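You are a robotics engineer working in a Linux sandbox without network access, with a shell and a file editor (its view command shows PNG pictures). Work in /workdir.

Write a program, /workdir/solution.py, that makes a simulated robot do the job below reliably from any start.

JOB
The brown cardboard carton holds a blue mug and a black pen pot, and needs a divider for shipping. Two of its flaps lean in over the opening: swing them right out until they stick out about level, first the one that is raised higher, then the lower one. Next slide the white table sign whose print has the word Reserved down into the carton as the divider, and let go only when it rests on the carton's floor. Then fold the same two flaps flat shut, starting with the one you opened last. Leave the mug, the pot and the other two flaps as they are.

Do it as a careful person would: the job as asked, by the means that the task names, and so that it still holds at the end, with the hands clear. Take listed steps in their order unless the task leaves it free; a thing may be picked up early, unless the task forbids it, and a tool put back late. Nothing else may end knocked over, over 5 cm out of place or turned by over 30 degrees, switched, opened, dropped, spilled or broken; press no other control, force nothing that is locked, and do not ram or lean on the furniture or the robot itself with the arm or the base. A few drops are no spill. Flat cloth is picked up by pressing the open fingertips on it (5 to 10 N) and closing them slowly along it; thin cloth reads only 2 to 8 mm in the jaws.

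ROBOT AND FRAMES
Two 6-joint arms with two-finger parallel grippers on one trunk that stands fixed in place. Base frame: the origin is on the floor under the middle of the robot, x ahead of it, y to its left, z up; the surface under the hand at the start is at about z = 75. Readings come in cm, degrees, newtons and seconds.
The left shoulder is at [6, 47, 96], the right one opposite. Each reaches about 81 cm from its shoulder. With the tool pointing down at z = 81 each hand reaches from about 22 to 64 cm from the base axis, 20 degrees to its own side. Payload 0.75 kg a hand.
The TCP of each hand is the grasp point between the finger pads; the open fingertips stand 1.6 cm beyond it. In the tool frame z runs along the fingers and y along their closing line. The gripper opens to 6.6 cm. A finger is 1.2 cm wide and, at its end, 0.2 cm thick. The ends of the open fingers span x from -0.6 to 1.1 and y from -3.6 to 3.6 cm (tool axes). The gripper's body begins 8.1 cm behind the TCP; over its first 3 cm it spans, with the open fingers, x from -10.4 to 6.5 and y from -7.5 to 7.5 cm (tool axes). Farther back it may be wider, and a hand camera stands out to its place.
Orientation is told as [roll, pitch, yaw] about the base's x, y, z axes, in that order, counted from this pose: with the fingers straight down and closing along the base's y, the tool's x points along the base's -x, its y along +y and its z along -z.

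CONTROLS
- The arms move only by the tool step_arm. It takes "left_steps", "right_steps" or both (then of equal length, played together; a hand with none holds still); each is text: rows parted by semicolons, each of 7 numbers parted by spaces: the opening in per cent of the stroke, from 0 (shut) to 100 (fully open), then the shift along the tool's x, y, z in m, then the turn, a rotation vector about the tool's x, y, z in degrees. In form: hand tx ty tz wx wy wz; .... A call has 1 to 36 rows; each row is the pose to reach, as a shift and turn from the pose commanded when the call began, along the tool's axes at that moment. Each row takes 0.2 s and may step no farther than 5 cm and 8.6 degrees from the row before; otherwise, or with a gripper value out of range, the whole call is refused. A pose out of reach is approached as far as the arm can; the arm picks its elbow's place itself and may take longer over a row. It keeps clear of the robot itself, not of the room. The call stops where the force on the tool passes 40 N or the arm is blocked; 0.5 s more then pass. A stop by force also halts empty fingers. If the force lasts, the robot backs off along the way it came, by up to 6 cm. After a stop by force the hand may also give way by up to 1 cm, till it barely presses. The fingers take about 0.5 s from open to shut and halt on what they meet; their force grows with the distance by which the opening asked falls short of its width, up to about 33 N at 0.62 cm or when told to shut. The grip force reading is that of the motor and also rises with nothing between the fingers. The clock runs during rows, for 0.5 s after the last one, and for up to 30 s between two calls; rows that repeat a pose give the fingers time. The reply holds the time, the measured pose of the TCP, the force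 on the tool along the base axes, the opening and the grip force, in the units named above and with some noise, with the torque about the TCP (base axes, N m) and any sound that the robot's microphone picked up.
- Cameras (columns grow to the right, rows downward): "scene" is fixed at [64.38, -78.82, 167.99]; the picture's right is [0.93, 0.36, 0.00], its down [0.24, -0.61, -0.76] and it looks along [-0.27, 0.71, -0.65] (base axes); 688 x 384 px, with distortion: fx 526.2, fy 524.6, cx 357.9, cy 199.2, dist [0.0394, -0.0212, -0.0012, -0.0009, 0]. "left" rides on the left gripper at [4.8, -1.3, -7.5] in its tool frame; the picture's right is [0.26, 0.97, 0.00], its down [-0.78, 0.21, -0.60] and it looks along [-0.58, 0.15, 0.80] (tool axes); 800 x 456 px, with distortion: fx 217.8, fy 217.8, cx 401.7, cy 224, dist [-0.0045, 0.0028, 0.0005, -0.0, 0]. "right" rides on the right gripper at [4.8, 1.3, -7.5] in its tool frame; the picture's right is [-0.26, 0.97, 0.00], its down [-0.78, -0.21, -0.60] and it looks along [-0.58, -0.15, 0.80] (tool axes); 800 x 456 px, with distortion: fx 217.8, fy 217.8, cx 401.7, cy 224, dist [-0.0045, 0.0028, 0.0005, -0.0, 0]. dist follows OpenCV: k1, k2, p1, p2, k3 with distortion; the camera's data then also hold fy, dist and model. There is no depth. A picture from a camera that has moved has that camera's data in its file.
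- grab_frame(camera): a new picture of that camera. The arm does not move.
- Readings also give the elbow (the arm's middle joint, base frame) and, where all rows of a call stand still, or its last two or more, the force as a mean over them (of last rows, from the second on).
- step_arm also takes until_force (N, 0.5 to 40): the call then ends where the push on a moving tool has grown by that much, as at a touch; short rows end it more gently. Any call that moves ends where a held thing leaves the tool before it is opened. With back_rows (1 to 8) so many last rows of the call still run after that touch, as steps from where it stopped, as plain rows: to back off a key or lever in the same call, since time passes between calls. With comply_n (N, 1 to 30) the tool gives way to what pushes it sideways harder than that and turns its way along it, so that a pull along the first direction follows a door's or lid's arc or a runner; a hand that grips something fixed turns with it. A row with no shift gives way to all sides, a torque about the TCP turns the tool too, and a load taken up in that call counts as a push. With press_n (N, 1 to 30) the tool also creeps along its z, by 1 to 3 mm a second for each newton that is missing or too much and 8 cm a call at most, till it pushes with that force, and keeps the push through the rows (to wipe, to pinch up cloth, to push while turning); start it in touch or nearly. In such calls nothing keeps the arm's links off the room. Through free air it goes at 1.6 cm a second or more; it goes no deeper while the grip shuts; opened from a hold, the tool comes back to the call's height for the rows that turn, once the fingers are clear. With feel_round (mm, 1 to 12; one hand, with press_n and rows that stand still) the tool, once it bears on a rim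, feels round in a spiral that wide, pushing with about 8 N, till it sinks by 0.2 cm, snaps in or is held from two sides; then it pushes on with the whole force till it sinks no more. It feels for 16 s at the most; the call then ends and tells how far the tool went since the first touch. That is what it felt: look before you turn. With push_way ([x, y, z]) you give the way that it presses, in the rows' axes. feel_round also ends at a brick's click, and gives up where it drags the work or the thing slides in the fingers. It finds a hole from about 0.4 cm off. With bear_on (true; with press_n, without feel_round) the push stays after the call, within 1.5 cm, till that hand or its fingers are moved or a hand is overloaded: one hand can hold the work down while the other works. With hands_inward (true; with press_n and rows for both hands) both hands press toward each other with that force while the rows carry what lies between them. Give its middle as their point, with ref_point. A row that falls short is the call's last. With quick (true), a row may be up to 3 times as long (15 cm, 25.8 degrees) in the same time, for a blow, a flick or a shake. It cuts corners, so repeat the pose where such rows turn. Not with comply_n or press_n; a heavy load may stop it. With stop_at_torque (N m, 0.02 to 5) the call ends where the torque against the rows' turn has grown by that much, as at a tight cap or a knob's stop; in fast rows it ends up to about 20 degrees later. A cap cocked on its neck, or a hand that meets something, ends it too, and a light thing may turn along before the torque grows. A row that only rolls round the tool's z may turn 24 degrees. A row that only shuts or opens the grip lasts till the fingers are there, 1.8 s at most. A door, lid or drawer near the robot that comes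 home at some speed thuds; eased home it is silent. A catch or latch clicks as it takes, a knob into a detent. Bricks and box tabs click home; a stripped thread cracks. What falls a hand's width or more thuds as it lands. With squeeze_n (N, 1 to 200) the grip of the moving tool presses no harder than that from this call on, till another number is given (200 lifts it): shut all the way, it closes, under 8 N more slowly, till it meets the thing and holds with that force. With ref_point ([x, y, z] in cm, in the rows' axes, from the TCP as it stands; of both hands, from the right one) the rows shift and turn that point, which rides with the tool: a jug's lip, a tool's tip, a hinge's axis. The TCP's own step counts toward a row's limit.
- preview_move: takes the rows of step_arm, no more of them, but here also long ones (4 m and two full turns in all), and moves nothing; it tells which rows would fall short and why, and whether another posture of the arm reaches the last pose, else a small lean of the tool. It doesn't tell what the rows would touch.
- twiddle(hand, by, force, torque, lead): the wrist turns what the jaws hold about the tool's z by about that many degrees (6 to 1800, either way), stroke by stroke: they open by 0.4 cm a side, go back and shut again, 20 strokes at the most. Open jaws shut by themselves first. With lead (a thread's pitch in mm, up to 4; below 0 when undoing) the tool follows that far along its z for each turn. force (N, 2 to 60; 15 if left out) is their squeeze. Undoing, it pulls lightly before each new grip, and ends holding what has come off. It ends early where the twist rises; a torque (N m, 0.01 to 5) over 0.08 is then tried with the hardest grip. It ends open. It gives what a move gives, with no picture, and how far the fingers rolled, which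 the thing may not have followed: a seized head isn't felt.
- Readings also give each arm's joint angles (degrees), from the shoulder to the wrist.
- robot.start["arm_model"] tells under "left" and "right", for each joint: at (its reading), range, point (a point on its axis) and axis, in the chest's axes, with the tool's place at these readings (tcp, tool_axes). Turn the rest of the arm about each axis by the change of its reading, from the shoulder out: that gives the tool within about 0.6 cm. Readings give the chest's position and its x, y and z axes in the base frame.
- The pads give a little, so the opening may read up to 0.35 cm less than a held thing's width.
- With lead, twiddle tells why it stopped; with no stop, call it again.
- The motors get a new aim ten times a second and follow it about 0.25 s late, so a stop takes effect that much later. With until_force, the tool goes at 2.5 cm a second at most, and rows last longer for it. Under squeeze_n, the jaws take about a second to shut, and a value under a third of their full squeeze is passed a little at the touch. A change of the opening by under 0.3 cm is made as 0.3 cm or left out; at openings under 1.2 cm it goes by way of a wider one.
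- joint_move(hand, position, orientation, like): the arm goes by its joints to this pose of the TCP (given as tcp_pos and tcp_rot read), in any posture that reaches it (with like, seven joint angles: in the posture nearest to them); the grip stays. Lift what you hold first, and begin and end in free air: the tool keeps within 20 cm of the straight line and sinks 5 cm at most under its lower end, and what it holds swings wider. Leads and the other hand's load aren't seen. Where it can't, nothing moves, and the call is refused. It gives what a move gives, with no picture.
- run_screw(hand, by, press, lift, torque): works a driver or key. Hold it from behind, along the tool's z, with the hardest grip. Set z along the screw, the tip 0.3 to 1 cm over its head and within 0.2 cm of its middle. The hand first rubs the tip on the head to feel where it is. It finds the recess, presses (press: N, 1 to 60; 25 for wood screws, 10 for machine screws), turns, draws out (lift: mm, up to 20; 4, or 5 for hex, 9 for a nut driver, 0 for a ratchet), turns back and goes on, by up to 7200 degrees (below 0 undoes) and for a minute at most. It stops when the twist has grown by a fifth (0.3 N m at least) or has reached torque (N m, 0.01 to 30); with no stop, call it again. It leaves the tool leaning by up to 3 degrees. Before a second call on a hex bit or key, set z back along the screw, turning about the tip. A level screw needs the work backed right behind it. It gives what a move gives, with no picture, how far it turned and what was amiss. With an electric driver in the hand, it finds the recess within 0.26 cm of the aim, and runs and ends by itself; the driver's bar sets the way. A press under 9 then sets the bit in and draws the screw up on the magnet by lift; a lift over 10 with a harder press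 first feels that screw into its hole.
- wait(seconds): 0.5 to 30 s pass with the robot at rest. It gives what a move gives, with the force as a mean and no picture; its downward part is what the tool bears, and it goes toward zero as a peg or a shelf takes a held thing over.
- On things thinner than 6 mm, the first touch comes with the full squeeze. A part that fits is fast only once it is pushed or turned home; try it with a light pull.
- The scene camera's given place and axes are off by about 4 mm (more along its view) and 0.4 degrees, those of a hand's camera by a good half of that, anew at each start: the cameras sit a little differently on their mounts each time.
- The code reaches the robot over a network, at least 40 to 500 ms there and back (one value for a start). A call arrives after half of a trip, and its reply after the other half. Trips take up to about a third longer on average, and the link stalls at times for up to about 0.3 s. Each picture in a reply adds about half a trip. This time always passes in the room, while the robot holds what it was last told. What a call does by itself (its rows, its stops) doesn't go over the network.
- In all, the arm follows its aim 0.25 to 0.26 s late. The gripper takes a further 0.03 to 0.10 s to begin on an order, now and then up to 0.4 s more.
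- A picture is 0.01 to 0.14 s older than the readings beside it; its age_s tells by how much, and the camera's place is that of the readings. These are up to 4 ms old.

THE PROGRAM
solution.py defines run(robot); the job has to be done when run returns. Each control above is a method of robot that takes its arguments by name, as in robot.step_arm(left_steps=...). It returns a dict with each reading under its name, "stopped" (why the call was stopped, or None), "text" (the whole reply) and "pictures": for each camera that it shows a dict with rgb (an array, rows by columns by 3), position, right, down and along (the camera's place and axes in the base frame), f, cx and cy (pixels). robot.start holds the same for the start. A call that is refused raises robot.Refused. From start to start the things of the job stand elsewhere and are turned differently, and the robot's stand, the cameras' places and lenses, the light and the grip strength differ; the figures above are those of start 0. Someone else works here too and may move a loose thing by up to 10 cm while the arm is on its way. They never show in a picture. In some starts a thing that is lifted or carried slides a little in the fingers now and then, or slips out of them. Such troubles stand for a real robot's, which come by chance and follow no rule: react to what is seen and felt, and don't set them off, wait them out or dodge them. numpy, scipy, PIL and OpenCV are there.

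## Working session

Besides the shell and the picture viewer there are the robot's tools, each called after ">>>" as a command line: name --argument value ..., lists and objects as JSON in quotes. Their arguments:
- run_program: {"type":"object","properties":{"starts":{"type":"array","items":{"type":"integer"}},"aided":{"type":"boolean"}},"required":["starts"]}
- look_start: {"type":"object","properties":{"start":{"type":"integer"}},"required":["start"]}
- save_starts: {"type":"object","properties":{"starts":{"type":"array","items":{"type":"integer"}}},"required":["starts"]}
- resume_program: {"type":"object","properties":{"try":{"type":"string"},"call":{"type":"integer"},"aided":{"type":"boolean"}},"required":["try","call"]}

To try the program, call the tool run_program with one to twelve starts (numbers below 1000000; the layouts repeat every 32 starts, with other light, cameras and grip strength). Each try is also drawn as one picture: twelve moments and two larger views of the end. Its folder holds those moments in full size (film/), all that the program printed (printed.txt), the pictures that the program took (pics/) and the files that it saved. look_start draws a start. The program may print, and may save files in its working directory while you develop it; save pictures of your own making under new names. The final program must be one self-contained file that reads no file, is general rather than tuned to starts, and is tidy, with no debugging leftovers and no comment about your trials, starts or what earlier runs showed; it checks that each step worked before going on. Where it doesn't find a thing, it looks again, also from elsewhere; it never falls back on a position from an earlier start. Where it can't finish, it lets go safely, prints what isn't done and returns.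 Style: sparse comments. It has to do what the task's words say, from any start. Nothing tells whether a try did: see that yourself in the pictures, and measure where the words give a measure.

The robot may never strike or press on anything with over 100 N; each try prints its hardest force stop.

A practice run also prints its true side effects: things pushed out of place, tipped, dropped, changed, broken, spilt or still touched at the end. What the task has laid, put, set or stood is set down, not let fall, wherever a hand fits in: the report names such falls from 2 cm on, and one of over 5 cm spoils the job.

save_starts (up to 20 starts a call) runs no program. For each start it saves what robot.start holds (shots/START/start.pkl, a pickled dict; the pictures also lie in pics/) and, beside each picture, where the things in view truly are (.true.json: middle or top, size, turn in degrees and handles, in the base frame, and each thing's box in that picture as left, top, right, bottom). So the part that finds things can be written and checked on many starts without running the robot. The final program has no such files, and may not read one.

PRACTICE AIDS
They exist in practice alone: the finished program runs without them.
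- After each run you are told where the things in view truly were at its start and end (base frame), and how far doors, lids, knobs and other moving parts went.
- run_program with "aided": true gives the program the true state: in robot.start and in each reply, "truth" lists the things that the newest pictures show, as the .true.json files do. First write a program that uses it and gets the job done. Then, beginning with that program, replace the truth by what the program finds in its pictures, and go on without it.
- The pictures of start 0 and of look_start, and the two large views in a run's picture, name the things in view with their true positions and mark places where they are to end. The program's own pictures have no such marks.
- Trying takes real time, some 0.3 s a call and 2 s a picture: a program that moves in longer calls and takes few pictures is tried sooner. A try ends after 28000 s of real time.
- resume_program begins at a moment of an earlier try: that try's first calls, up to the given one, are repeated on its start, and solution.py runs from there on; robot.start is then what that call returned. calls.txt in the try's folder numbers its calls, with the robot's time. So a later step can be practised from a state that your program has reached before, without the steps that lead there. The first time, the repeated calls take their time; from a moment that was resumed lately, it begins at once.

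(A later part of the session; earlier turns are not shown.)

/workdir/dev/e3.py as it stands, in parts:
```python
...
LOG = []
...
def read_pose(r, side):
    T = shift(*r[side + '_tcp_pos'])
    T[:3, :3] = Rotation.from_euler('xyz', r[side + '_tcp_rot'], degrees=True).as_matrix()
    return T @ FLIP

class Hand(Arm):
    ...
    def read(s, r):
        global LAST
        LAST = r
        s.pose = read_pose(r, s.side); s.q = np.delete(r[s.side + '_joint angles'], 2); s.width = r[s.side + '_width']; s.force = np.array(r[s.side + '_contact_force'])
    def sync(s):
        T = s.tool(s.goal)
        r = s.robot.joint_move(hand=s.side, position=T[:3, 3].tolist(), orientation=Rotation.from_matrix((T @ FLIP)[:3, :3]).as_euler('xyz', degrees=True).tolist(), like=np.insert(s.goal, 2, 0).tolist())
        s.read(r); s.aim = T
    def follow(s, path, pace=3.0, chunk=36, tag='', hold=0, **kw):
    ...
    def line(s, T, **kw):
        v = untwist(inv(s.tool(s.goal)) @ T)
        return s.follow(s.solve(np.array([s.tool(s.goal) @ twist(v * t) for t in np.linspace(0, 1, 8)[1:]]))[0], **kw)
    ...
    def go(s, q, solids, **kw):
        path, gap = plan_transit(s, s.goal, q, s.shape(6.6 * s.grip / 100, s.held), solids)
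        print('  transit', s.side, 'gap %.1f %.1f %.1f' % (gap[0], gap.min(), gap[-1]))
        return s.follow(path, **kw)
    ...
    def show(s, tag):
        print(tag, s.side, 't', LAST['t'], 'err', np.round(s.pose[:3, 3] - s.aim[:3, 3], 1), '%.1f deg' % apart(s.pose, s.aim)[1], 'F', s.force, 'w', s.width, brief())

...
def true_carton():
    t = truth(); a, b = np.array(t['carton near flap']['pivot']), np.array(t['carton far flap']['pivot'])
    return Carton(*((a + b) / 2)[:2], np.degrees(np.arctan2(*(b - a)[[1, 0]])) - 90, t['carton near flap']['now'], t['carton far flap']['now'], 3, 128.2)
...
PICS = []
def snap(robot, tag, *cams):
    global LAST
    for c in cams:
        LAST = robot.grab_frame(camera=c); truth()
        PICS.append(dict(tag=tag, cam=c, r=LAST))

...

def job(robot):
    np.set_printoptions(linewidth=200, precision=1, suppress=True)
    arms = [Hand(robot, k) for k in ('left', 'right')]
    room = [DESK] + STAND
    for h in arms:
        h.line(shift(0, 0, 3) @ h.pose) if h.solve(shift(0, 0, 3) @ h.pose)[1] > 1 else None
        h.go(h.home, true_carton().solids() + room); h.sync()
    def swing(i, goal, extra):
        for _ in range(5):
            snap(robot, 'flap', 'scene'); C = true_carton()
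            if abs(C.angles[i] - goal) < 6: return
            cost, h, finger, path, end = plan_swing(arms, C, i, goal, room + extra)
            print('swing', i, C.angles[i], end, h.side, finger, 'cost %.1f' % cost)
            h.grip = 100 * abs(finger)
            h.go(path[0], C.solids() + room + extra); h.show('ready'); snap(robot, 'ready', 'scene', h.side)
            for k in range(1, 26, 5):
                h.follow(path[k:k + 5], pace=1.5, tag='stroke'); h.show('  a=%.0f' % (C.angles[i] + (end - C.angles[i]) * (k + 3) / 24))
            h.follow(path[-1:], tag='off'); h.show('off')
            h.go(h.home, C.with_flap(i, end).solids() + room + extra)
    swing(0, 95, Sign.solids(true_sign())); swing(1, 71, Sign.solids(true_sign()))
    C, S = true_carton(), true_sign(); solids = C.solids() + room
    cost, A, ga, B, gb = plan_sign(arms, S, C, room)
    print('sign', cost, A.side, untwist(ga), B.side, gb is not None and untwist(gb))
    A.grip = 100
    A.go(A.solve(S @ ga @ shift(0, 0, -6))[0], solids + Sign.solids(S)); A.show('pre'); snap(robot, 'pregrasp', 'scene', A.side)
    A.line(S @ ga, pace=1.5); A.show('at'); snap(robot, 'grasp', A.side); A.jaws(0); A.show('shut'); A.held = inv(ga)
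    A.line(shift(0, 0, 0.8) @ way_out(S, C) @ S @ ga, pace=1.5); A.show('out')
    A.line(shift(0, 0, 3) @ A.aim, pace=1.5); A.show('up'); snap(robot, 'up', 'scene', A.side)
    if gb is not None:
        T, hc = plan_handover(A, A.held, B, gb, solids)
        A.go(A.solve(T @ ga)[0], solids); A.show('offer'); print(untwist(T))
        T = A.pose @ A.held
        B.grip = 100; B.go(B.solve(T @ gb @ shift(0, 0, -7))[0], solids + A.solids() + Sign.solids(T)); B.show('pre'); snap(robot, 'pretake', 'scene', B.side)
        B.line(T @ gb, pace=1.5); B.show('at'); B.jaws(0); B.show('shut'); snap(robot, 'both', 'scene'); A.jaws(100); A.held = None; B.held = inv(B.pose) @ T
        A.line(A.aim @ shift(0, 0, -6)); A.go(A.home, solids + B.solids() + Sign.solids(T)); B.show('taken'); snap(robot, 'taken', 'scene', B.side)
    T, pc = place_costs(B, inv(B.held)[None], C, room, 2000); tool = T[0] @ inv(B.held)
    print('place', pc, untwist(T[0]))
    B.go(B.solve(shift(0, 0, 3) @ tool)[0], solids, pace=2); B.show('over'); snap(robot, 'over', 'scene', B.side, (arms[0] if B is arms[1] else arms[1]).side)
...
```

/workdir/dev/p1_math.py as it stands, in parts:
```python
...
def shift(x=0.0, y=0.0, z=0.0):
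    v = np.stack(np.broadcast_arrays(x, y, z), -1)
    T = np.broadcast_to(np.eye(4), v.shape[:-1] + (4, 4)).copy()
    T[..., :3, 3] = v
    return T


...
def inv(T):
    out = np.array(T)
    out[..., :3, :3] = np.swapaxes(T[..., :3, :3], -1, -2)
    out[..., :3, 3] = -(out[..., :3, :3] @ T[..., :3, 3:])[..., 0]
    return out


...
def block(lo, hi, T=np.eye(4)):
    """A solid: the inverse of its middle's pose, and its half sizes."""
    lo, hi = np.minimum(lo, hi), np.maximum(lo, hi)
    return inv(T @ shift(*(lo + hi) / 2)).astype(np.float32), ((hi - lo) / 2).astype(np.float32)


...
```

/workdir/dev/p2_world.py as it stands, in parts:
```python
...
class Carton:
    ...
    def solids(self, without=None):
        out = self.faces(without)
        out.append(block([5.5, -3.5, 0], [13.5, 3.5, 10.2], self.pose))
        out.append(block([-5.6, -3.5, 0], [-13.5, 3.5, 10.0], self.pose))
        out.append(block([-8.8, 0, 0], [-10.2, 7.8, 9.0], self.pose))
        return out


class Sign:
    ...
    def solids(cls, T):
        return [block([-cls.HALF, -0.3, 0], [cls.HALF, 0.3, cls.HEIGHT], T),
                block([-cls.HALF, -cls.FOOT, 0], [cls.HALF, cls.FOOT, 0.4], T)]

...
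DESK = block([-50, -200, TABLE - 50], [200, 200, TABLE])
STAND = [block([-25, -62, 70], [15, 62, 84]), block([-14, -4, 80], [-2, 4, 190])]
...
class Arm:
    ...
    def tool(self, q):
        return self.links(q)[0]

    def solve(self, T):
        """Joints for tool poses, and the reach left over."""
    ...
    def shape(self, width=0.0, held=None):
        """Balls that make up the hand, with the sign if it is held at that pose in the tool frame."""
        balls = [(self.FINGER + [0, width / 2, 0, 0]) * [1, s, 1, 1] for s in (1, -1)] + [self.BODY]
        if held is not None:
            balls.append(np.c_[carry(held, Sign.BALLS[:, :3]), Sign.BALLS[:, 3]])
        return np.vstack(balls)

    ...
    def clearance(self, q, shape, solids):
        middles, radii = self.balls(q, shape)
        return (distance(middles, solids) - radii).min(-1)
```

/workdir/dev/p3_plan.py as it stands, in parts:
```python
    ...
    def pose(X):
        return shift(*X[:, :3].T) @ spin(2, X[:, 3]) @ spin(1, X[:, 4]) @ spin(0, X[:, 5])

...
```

View /workdir/pics/o.png

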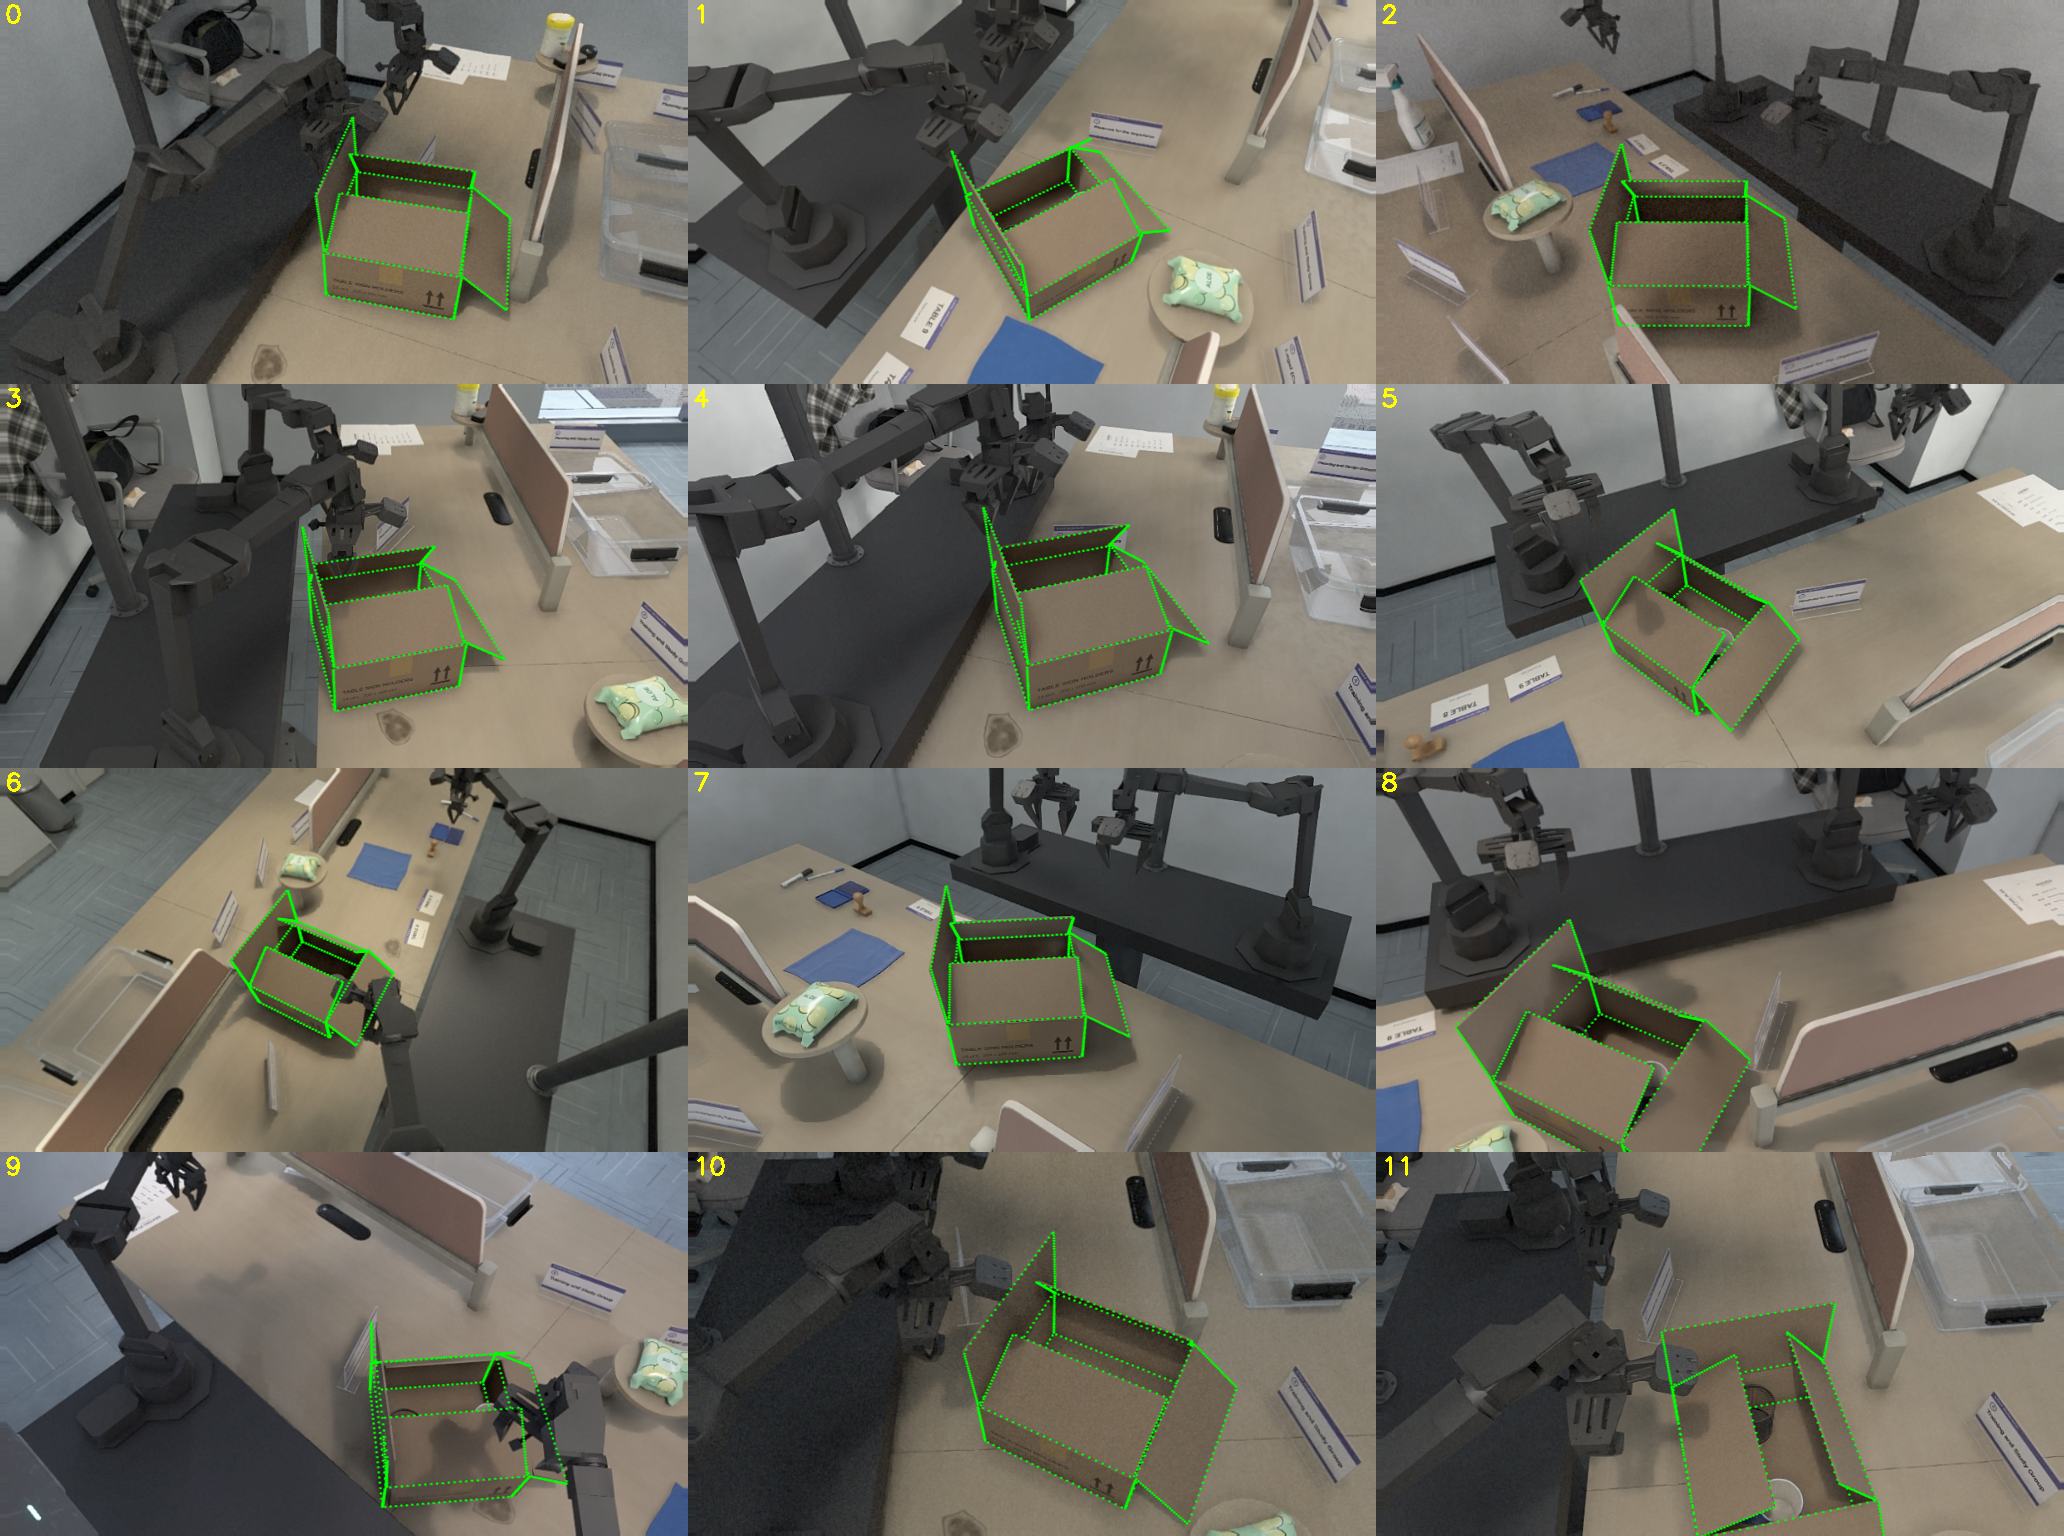

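```bash
cd /workdir; python3 - <<'E'
s=open('dev/e3.py').read()
head=s[:s.index('def job(robot):')]
open('dev/e4.py','w').write(head+'''def job(robot):
    np.set_printoptions(linewidth=200, precision=1, suppress=True)
    arms = [Hand(robot, k) for k in ('left', 'right')]
    room = [DESK, block([72, -200, 70], [200, 200, 125])] + STAND
    for h in arms:
        h.line(shift(0, 0, 3) @ h.pose) if h.solve(shift(0, 0, 3) @ h.pose)[1] > 1 else None
        h.go(h.home, true_carton().solids() + room); h.sync()
    snap(robot, 'first', 'scene')
    C = true_carton(); solids = C.solids() + room + [block([0, -80, 70], [100, 80, 88])]
    rng = np.random.default_rng(1)
    for h in arms:
        pic = robot.start['pictures'][h.side]
        cam = np.eye(4); cam[:3] = np.transpose([pic[k] for k in ('right', 'down', 'along', 'position')])
        mount = inv(read_pose(robot.start, h.side)) @ cam
        q = rng.uniform(h.lo + 5, h.hi - 5, (400000, 6)); T = h.tool(q)
        c = (inv(T @ mount) @ np.r_[C.pose[:2, 3], 88, 1])[:, :3]
        ok = (c[:, 2] > 25) & (c[:, 2] < 60) & (np.abs(c[:, 0] / c[:, 2]) < 0.7) & (np.abs(c[:, 1] / c[:, 2] + 0.5) < 0.15) & (T[:, 0, 3] > 22) & (T[:, 2, 2] < 0.2) & (np.abs(q[:, 3]) < 70)
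        q = q[ok]; q = q[(h.clearance(q, h.shape(), solids) > 7) & (h.solve(h.tool(q))[1] > 2.5)]
        print(h.side, len(q)); q = q[:22]
        h.grip = 0
        while len(q):
            k = np.abs(q - h.goal).max(1).argmin()
            h.go(q[k], solids, hold=2, tag='look'); h.show('at'); q = np.delete(q, k, 0)
            snap(robot, 'look', h.side); PICS[-1].update(q=h.q, pose=h.pose, goal=h.goal, last=LOG[-1]['rows'], F=h.force)
            if len(q) % 3 == 0:
                for _ in range(2):
                    h.follow((h.goal + rng.choice([-1, 1], 6) * 3.5)[None], hold=2, tag='nudge')
                snap(robot, 'nudged', h.side); PICS[-1].update(q=h.q, pose=h.pose, goal=h.goal, last=LOG[-1]['rows'], F=h.force)
        h.go(h.home, solids)
''')
E
cat dev/p1_math.py dev/p2_world.py dev/p3_plan.py dev/e4.py > solution.py
```

```text
(no output)
```

>>> run_program --starts '[1,7,13]' --aided true

```text
start 1: the program ran to its end; ended at 235 s after 145 calls; force stops 0; side effects: none; picture: runs/008_start1/film.png
truly, at the start (base frame, cm): carton near flap middle [40.9, -12.2, 94.0], turned to -35.1 degrees (shut -90.0, open 104.0); carton far flap middle [57.0, -21.8, 91.9], turned to -60.2 degrees (shut -90.0, open 72.0); table sign middle [52.6, 21.8, 80.4], turned 14.0 degrees; carton wall flap middle [42.3, -30.0, 96.6], turned to 3.0 degrees (shut -90.0, open 3.0); pen pot middle [44.9, -25.7, 80.3], turned -121.0 degrees; open carton middle [49.8, -17.5, 82.0], turned -121.0 degrees; mug middle [56.2, -10.3, 80.1], turned -31.0 degrees; carton room flap middle [59.6, -1.0, 85.0], turned to 128.2 degrees (shut -90.0, open 128.0); place card middle [35.0, -47.1, 75.1], turned -85.0 degrees
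truly, at the end (base frame, cm): carton near flap middle [40.9, -12.2, 94.0], turned to -35.1 degrees (shut -90.0, open 104.0); carton far flap middle [57.0, -21.8, 91.9], turned to -60.2 degrees (shut -90.0, open 72.0); table sign middle [52.6, 21.8, 80.4], turned 14.0 degrees; carton wall flap middle [42.3, -30.0, 96.6], turned to 3.0 degrees (shut -90.0, open 3.0); place card middle [35.0, -47.1, 75.1], turned -85.0 degrees
truly, parts that move: carton near flap turns from -90 (shut) to 104 (open) degrees: -35.1 at the start, -35.1 to -35.1 on the way, -35.1 at the end; carton far flap turns from -90 (shut) to 72 (open) degrees: -60.2 at the start, -60.2 to -60.2 on the way, -60.2 at the end; carton wall flap turns from -90 (shut) to 3 (open) degrees: 3 at the start, 3 to 3 on the way, 3 at the end; carton room flap turns from -90 (shut) to 128 (open) degrees: 128.2 at the start, 128.2 to 128.2 on the way, 128.2 at the end; back leaf of the table 8 card turns from 0 (shut) to 180 (open) degrees: -0 at the start, -0 to -0 on the way, -0 at the end; ink pad lid turns from 0 (shut) to 178 (open) degrees: 178 at the start, 178 to 178 on the way, 178 at the end
 w 0.0 ([-35.1, -60.2, 3.0], [62.1, -24.8], [52.6, 21.8, 80.4], 14.0, 0)
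  transit right gap 18.4 15.7 15.7
at right t 163.7 err [-0.1 -0.  -0.6] 0.9 deg F [-16.8  -6.  -14.7] w 0.0 ([-35.1, -60.2, 3.0], [62.1, -24.8], [52.6, 21.8, 80.4], 14.0, 0)
  transit right gap 15.7 15.7 17.7
at right t 167.8 err [ 0.4 -0.2 -0.3] 0.9 deg F [ 3.5 -5.3  8.3] w 0.0 ([-35.1, -60.2, 3.0], [62.1, -24.8], [52.6, 21.8, 80.4], 14.0, 0)
  transit right gap 16.7 16.7 18.2
at right t 174.1 err [-0.2  0.2 -0.1] 0.7 deg F [1.3 2.2 5.5] w 0.0 ([-35.1, -60.2, 3.0], [62.1, -24.8], [52.6, 21.8, 80.4], 14.0, 0)
  transit right gap 18.2 18.2 19.1
at right t 177.2 err [-0.3  0.1 -0.4] 0.9 deg F [-7.8  7.6 -4.4] w 0.0 ([-35.1, -60.2, 3.0], [62.1, -24.8], [52.6, 21.8, 80.4], 14.0, 0)
  transit right gap 19.1 19.0 19.0
at right t 180.2 err [ 0.2 -0.2 -0.6] 1.3 deg F [ 2.6 -0.3 -5.8] w 0.0 ([-35.1, -60.2, 3.0], [62.1, -24.8], [52.6, 21.8, 80.4], 14.0, 0)
  transit right gap 19.5 19.2 19.2
at right t 186.3 err [ 0.1 -0.1 -0.5] 0.7 deg F [-14.4   6.5 -16.6] w 0.0 ([-35.1, -60.2, 3.0], [62.1, -24.8], [52.6, 21.8, 80.4], 14.0, 0)
  transit right gap 19.2 15.3 15.3
at right t 190.2 err [ 0.3 -0.2 -0.4] 1.4 deg F [ 8.1 -1.1  8.2] w 0.0 ([-35.1, -60.2, 3.0], [62.1, -24.8], [52.6, 21.8, 80.4], 14.0, 0)
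  transit right gap 15.3 8.6 8.6
at right t 193.3 err [ 0.1  0.  -0.4] 0.8 deg F [ 9.  -1.4  5.2] w 0.0 ([-35.1, -60.2, 3.0], [62.1, -24.8], [52.6, 21.8, 80.4], 14.0, 0)
  transit right gap 8.3 5.1 7.8
at right t 201.4 err [-0.1 -0.2 -0.7] 0.8 deg F [ -2.5 -10.7  -5.5] w 0.0 ([-35.1, -60.2, 3.0], [62.1, -24.8], [52.6, 21.8, 80.4], 14.0, 0)
  transit right gap 7.8 5.1 8.8
at right t 207.5 err [ 0.1  0.1 -0.4] 1.3 deg F [6.3 7.4 6.5] w 0.0 ([-35.1, -60.2, 3.0], [62.1, -24.8], [52.6, 21.8, 80.4], 14.0, 0)
  transit right gap 8.8 8.8 11.9
at right t 211.1 err [ 0.3  0.1 -0.8] 1.2 deg F [ 4.9  3.9 -6.5] w 0.0 ([-35.1, -60.2, 3.0], [62.1, -24.8], [52.6, 21.8, 80.4], 14.0, 0)
  transit right gap 10.5 7.7 7.7
at right t 216.9 err [-0.2  0.1  0.1] 0.3 deg F [-6.8 -1.6  6.8] w 0.0 ([-35.1, -60.2, 3.0], [62.1, -24.8], [52.6, 21.8, 80.4], 14.0, 0)
  transit right gap 7.7 7.7 8.6
at right t 219.3 err [-0.1 -0.  -0.2] 0.9 deg F [7.7 4.  6.3] w 0.0 ([-35.1, -60.2, 3.0], [62.1, -24.8], [52.6, 21.8, 80.4], 14.0, 0)
  transit right gap 8.6 5.2 11.8
at right t 223.8 err [-0.1 -0.1 -0.7] 0.6 deg F [ -0.8 -11.1   0. ] w 0.0 ([-35.1, -60.2, 3.0], [62.1, -24.8], [52.6, 21.8, 80.4], 14.0, 0)
  transit right gap 5.8 5.3 18.4

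start 7: the program ran to its end; ended at 247 s after 145 calls; force stops 0; side effects: none; picture: runs/008_start7/film.png
truly, at the start (base frame, cm): carton near flap middle [47.1, -8.0, 94.0], turned to -35.1 degrees (shut -90.0, open 104.0); carton far flap middle [61.7, 3.9, 91.9], turned to -60.2 degrees (shut -90.0, open 72.0); table sign middle [63.1, 37.6, 80.4], turned -3.0 degrees; carton room flap middle [43.1, 13.5, 85.0], turned to 128.2 degrees (shut -90.0, open 128.0); mug middle [50.6, 7.1, 80.1], turned 39.0 degrees; carton wall flap middle [64.4, -12.7, 96.6], turned to 3.0 degrees (shut -90.0, open 3.0); open carton middle [55.2, -1.4, 82.0], turned -51.0 degrees
truly, at the end (base frame, cm): carton near flap middle [47.1, -8.0, 94.0], turned to -35.1 degrees (shut -90.0, open 104.0); carton far flap middle [61.7, 3.9, 91.9], turned to -60.2 degrees (shut -90.0, open 72.0); table sign middle [63.1, 37.6, 80.4], turned -3.0 degrees; place card middle [35.0, -56.0, 75.1], turned -92.0 degrees; back leaf of the table 8 card middle [35.0, -56.0, 75.0], turned to -0.0 degrees (shut 0.0, open 180.0); place card middle [35.0, -39.0, 75.1], turned -85.0 degrees
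truly, parts that move: carton near flap turns from -90 (shut) to 104 (open) degrees: -35.1 at the start, -35.1 to -35.1 on the way, -35.1 at the end; carton far flap turns from -90 (shut) to 72 (open) degrees: -60.2 at the start, -60.2 to -60.2 on the way, -60.2 at the end; carton room flap turns from -90 (shut) to 128 (open) degrees: 128.2 at the start, 128.2 to 128.2 on the way, 128.2 at the end; carton wall flap turns from -90 (shut) to 3 (open) degrees: 3 at the start, 3 to 3 on the way, 3 at the end; back leaf of the table 9 card turns from 0 (shut) to 180 (open) degrees: -0 at the start, -0 to -0 on the way, -0 at the end; right cable flap turns from 0 (shut) to 100 (open) degrees: -0 at the start, -0 to -0 on the way, -0 at the end; back leaf of the table 8 card turns from 0 (shut) to 180 (open) degrees: -0 at the start, -0 to -0 on the way, -0 at the end; ink pad lid turns from 0 (shut) to 178 (open) degrees: 178 at the start, 178 to 178 on the way, 178 at the end
.8 deg F [1.7 8.7 6.7] w 0.0 ([-35.1, -60.2, 3.0], [66.3, 7.6], [63.1, 37.6, 80.4], -3.0, 0)
  transit right gap 16.9 16.9 19.5
at right t 175.7 err [ 0.  -0.  -0.9] 0.9 deg F [ -5.7 -12.4 -12.6] w 0.0 ([-35.1, -60.2, 3.0], [66.3, 7.6], [63.1, 37.6, 80.4], -3.0, 0)
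  transit right gap 19.5 16.5 18.5
at right t 180.3 err [ 0.  -0.  -0.4] 0.6 deg F [-2.   2.  -0.9] w 0.0 ([-35.1, -60.2, 3.0], [66.3, 7.6], [63.1, 37.6, 80.4], -3.0, 0)
  transit right gap 19.5 7.7 7.7
at right t 185.9 err [-0.1  0.1 -0.1] 0.4 deg F [ 1.4 -2.7  4.8] w 0.0 ([-35.1, -60.2, 3.0], [66.3, 7.6], [63.1, 37.6, 80.4], -3.0, 0)
  transit right gap 7.7 7.7 14.9
at right t 189.0 err [ 0.3 -0.  -0.3] 0.8 deg F [9.2 5.  5.3] w 0.0 ([-35.1, -60.2, 3.0], [66.3, 7.6], [63.1, 37.6, 80.4], -3.0, 0)
  transit right gap 14.9 14.9 18.0
at right t 191.8 err [-0.1  0.1 -0.7] 0.6 deg F [-8.5  1.7 -5.9] w 0.0 ([-35.1, -60.2, 3.0], [66.3, 7.6], [63.1, 37.6, 80.4], -3.0, 0)
  transit right gap 15.3 15.3 19.1
at right t 198.1 err [-0.2  0.  -0.6] 1.0 deg F [-5.7  9.2 -5.5] w 0.0 ([-35.1, -60.2, 3.0], [66.3, 7.6], [63.1, 37.6, 80.4], -3.0, 0)
  transit right gap 19.1 18.9 19.2
at right t 203.2 err [-0.  -0.2 -0.3] 0.9 deg F [-0.5 -7.  -9.2] w 0.0 ([-35.1, -60.2, 3.0], [66.3, 7.6], [63.1, 37.6, 80.4], -3.0, 0)
  transit right gap 19.2 10.7 10.7
at right t 210.0 err [-0.   0.  -0.3] 0.6 deg F [-0.4  1.8  6.8] w 0.0 ([-35.1, -60.2, 3.0], [66.3, 7.6], [63.1, 37.6, 80.4], -3.0, 0)
  transit right gap 9.8 9.8 15.1
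at right t 215.4 err [-0.3 -0.3 -0.6] 0.8 deg F [-9.5 -4.  -4.9] w 0.0 ([-35.1, -60.2, 3.0], [66.3, 7.6], [63.1, 37.6, 80.4], -3.0, 0)
  transit right gap 15.1 15.1 15.3
at right t 218.8 err [-0.2 -0.2 -0.5] 0.4 deg F [ -4.1  -2.5 -10.2] w 0.0 ([-35.1, -60.2, 3.0], [66.3, 7.6], [63.1, 37.6, 80.4], -3.0, 0)
  transit right gap 15.3 15.1 15.1
at right t 221.7 err [-0.3 -0.  -0. ] 0.2 deg F [-0.7  0.3  8.7] w 0.0 ([-35.1, -60.2, 3.0], [66.3, 7.6], [63.1, 37.6, 80.4], -3.0, 0)
  transit right gap 5.8 5.8 8.4
at right t 228.1 err [-0.3 -0.2 -0.7] 0.9 deg F [-12.   -2.5  -2.6] w 0.0 ([-35.1, -60.2, 3.0], [66.3, 7.6], [63.1, 37.6, 80.4], -3.0, 0)
  transit right gap 8.4 8.4 17.0
at right t 232.5 err [ 0.1  0.1 -0.6] 0.9 deg F [3.7 6.3 5.8] w 0.0 ([-35.1, -60.2, 3.0], [66.3, 7.6], [63.1, 37.6, 80.4], -3.0, 0)
  transit right gap 17.0 16.7 16.7
at right t 235.7 err [-0.1  0.2 -0.8] 1.0 deg F [ 5.1  3.3 -7.1] w 0.0 ([-35.1, -60.2, 3.0], [66.3, 7.6], [63.1, 37.6, 80.4], -3.0, 0)
  transit right gap 17.7 17.0 18.4

start 13: the program ran to its end; ended at 213 s after 144 calls; force stops 1, the hardest at 40 N; side effects: none; picture: runs/008_start13/film.png
truly, at the start (base frame, cm): carton near flap middle [59.5, -21.1, 94.0], turned to -35.1 degrees (shut -90.0, open 104.0); carton far flap middle [41.6, -15.3, 91.9], turned to -60.2 degrees (shut -90.0, open 72.0); table sign middle [39.9, 30.5, 80.4], turned -17.0 degrees; carton wall flap middle [54.1, -4.1, 96.6], turned to 3.0 degrees (shut -90.0, open 3.0); rubber stamp middle [33.0, -77.0, 78.9], turned -90.0 degrees; pen pot middle [52.6, -8.9, 80.3], turned 72.0 degrees; place card middle [25.0, -68.2, 75.1], turned -92.0 degrees; ink pad middle [26.4, -92.0, 75.6], turned -90.0 degrees; ink pad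 lid middle [33.9, -92.0, 75.5], turned to 178.0 degrees (shut 0.0, open 178.0); open carton middle [49.6, -17.9, 82.0], turned 72.0 degrees; mug middle [44.9, -26.4, 80.1], turned 162.0 degrees
truly, at the end (base frame, cm): carton near flap middle [59.5, -21.1, 94.0], turned to -35.1 degrees (shut -90.0, open 104.0); carton far flap middle [41.6, -15.3, 91.9], turned to -60.2 degrees (shut -90.0, open 72.0); table sign middle [39.9, 30.5, 80.4], turned -17.0 degrees; carton room flap middle [43.6, -36.1, 85.0], turned to 128.2 degrees (shut -90.0, open 128.0)
truly, parts that move: carton near flap turns from -90 (shut) to 104 (open) degrees: -35.1 at the start, -35.1 to -35.1 on the way, -35.1 at the end; carton far flap turns from -90 (shut) to 72 (open) degrees: -60.2 at the start, -60.2 to -60.2 on the way, -60.2 at the end; carton wall flap turns from -90 (shut) to 3 (open) degrees: 3 at the start, 3 to 3 on the way, 3 at the end; ink pad lid turns from 0 (shut) to 178 (open) degrees: 178 at the start, 178 to 178 on the way, 178 at the end; carton room flap turns from -90 (shut) to 128 (open) degrees: 128.2 at the start, 128.2 to 128.2 on the way, 128.2 at the end; back leaf of the table 9 card turns from 0 (shut) to 180 (open) degrees: -0 at the start, -0 to -0 on the way, -0 at the end; back leaf of the table 8 card turns from 0 (shut) to 180 (open) degrees: -0 at the start, -0 to -0 on the way, -0 at the end
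, -60.2, 3.0], [36.0, -13.4], [39.9, 30.5, 80.4], -17.0, 0)
  transit right gap 18.2 18.2 19.2
at right t 178.2 err [-0.  -0.2 -0.4] 0.7 deg F [-13.3   5.2 -15.8] w 0.0 ([-35.1, -60.2, 3.0], [36.0, -13.4], [39.9, 30.5, 80.4], -17.0, 0)
  transit right gap 19.2 18.2 18.4
at right t 183.2 err [-0.1  0.  -0.2] 0.7 deg F [1.3 2.6 5. ] w 0.0 ([-35.1, -60.2, 3.0], [36.0, -13.4], [39.9, 30.5, 80.4], -17.0, 0)
  transit right gap 9.1 9.1 15.1
at right t 192.2 err [ 0.   0.1 -0.3] 0.9 deg F [3.3 5.7 7. ] w 0.0 ([-35.1, -60.2, 3.0], [36.0, -13.4], [39.9, 30.5, 80.4], -17.0, 0)
  transit right gap 15.1 15.1 17.0
at right t 196.7 err [-0.1 -0.1 -0.5] 0.7 deg F [-0.6 -5.6 -8.4] w 0.0 ([-35.1, -60.2, 3.0], [36.0, -13.4], [39.9, 30.5, 80.4], -17.0, 0)
  transit right gap 17.0 8.6 8.6
at right t 199.5 err [-0.1  0.  -0.1] 0.7 deg F [4.2 3.9 6.8] w 0.0 ([-35.1, -60.2, 3.0], [36.0, -13.4], [39.9, 30.5, 80.4], -17.0, 0)
NOTE nudge None ["right hand out of reach, approached as far as the arm can: row 2 (row 2: the arm would meet the robot's body; short by 1.3 cm and 3.0 degrees)"]
  transit right gap 4.0 4.0 7.7
at right t 204.2 err [ 0.1 -0.4  0.9] 2.4 deg F [-9.4 -1.7 -5.7] w 0.0 ([-35.1, -60.2, 3.0], [36.0, -13.4], [39.9, 30.5, 80.4], -17.0, 0)
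  transit right gap 7.7 7.7 11.9
at right t 207.7 err [-0.1  0.1  0.1] 2.6 deg F [ 0.9  0.7 -5. ] w 0.0 ([-35.1, -60.2, 3.0], [36.0, -13.4], [39.9, 30.5, 80.4], -17.0, 0)
  transit right gap 11.9 11.1 11.1
NOTE look None ["right hand out of reach, approached as far as the arm can: row 1 (row 1: the arm can't take that pose from this posture; short by 1.4 cm and 6.0 degrees)"]
at right t 209.0 err [ -6.1 -32.9  15.1] 93.0 deg F [-1.3 -1.2 -9.5] w 0.0 ([-35.1, -60.2, 3.0], [36.0, -13.4], [39.9, 30.5, 80.4], -17.0, 0)
NOTE nudge None ["right hand out of reach, approached as far as the arm can: row 1 (row 1: the arm can't take that pose from this posture; short by 2.7 cm and 3.0 degrees)"]
  transit right gap 5.8 5.8 18.4
NOTE  stopped in row 2 (right hand): the force on the tool passed its limit at 40 N (the readings are from after the stop); the commanded pose is now the measured one ['right hand out of reach, approached as far as the arm can: row 1 (row 1: joint 5 at its end (1 is at the shoulder); short by 0.4 cm and 1.0 degrees)', 'stops so far: 1, the hardest at 40 N', 'stopped in row 2 (right hand): the force on the tool passed its limit at 40 N (the readings are from after the stop); the commanded pose is now the measured one']
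```

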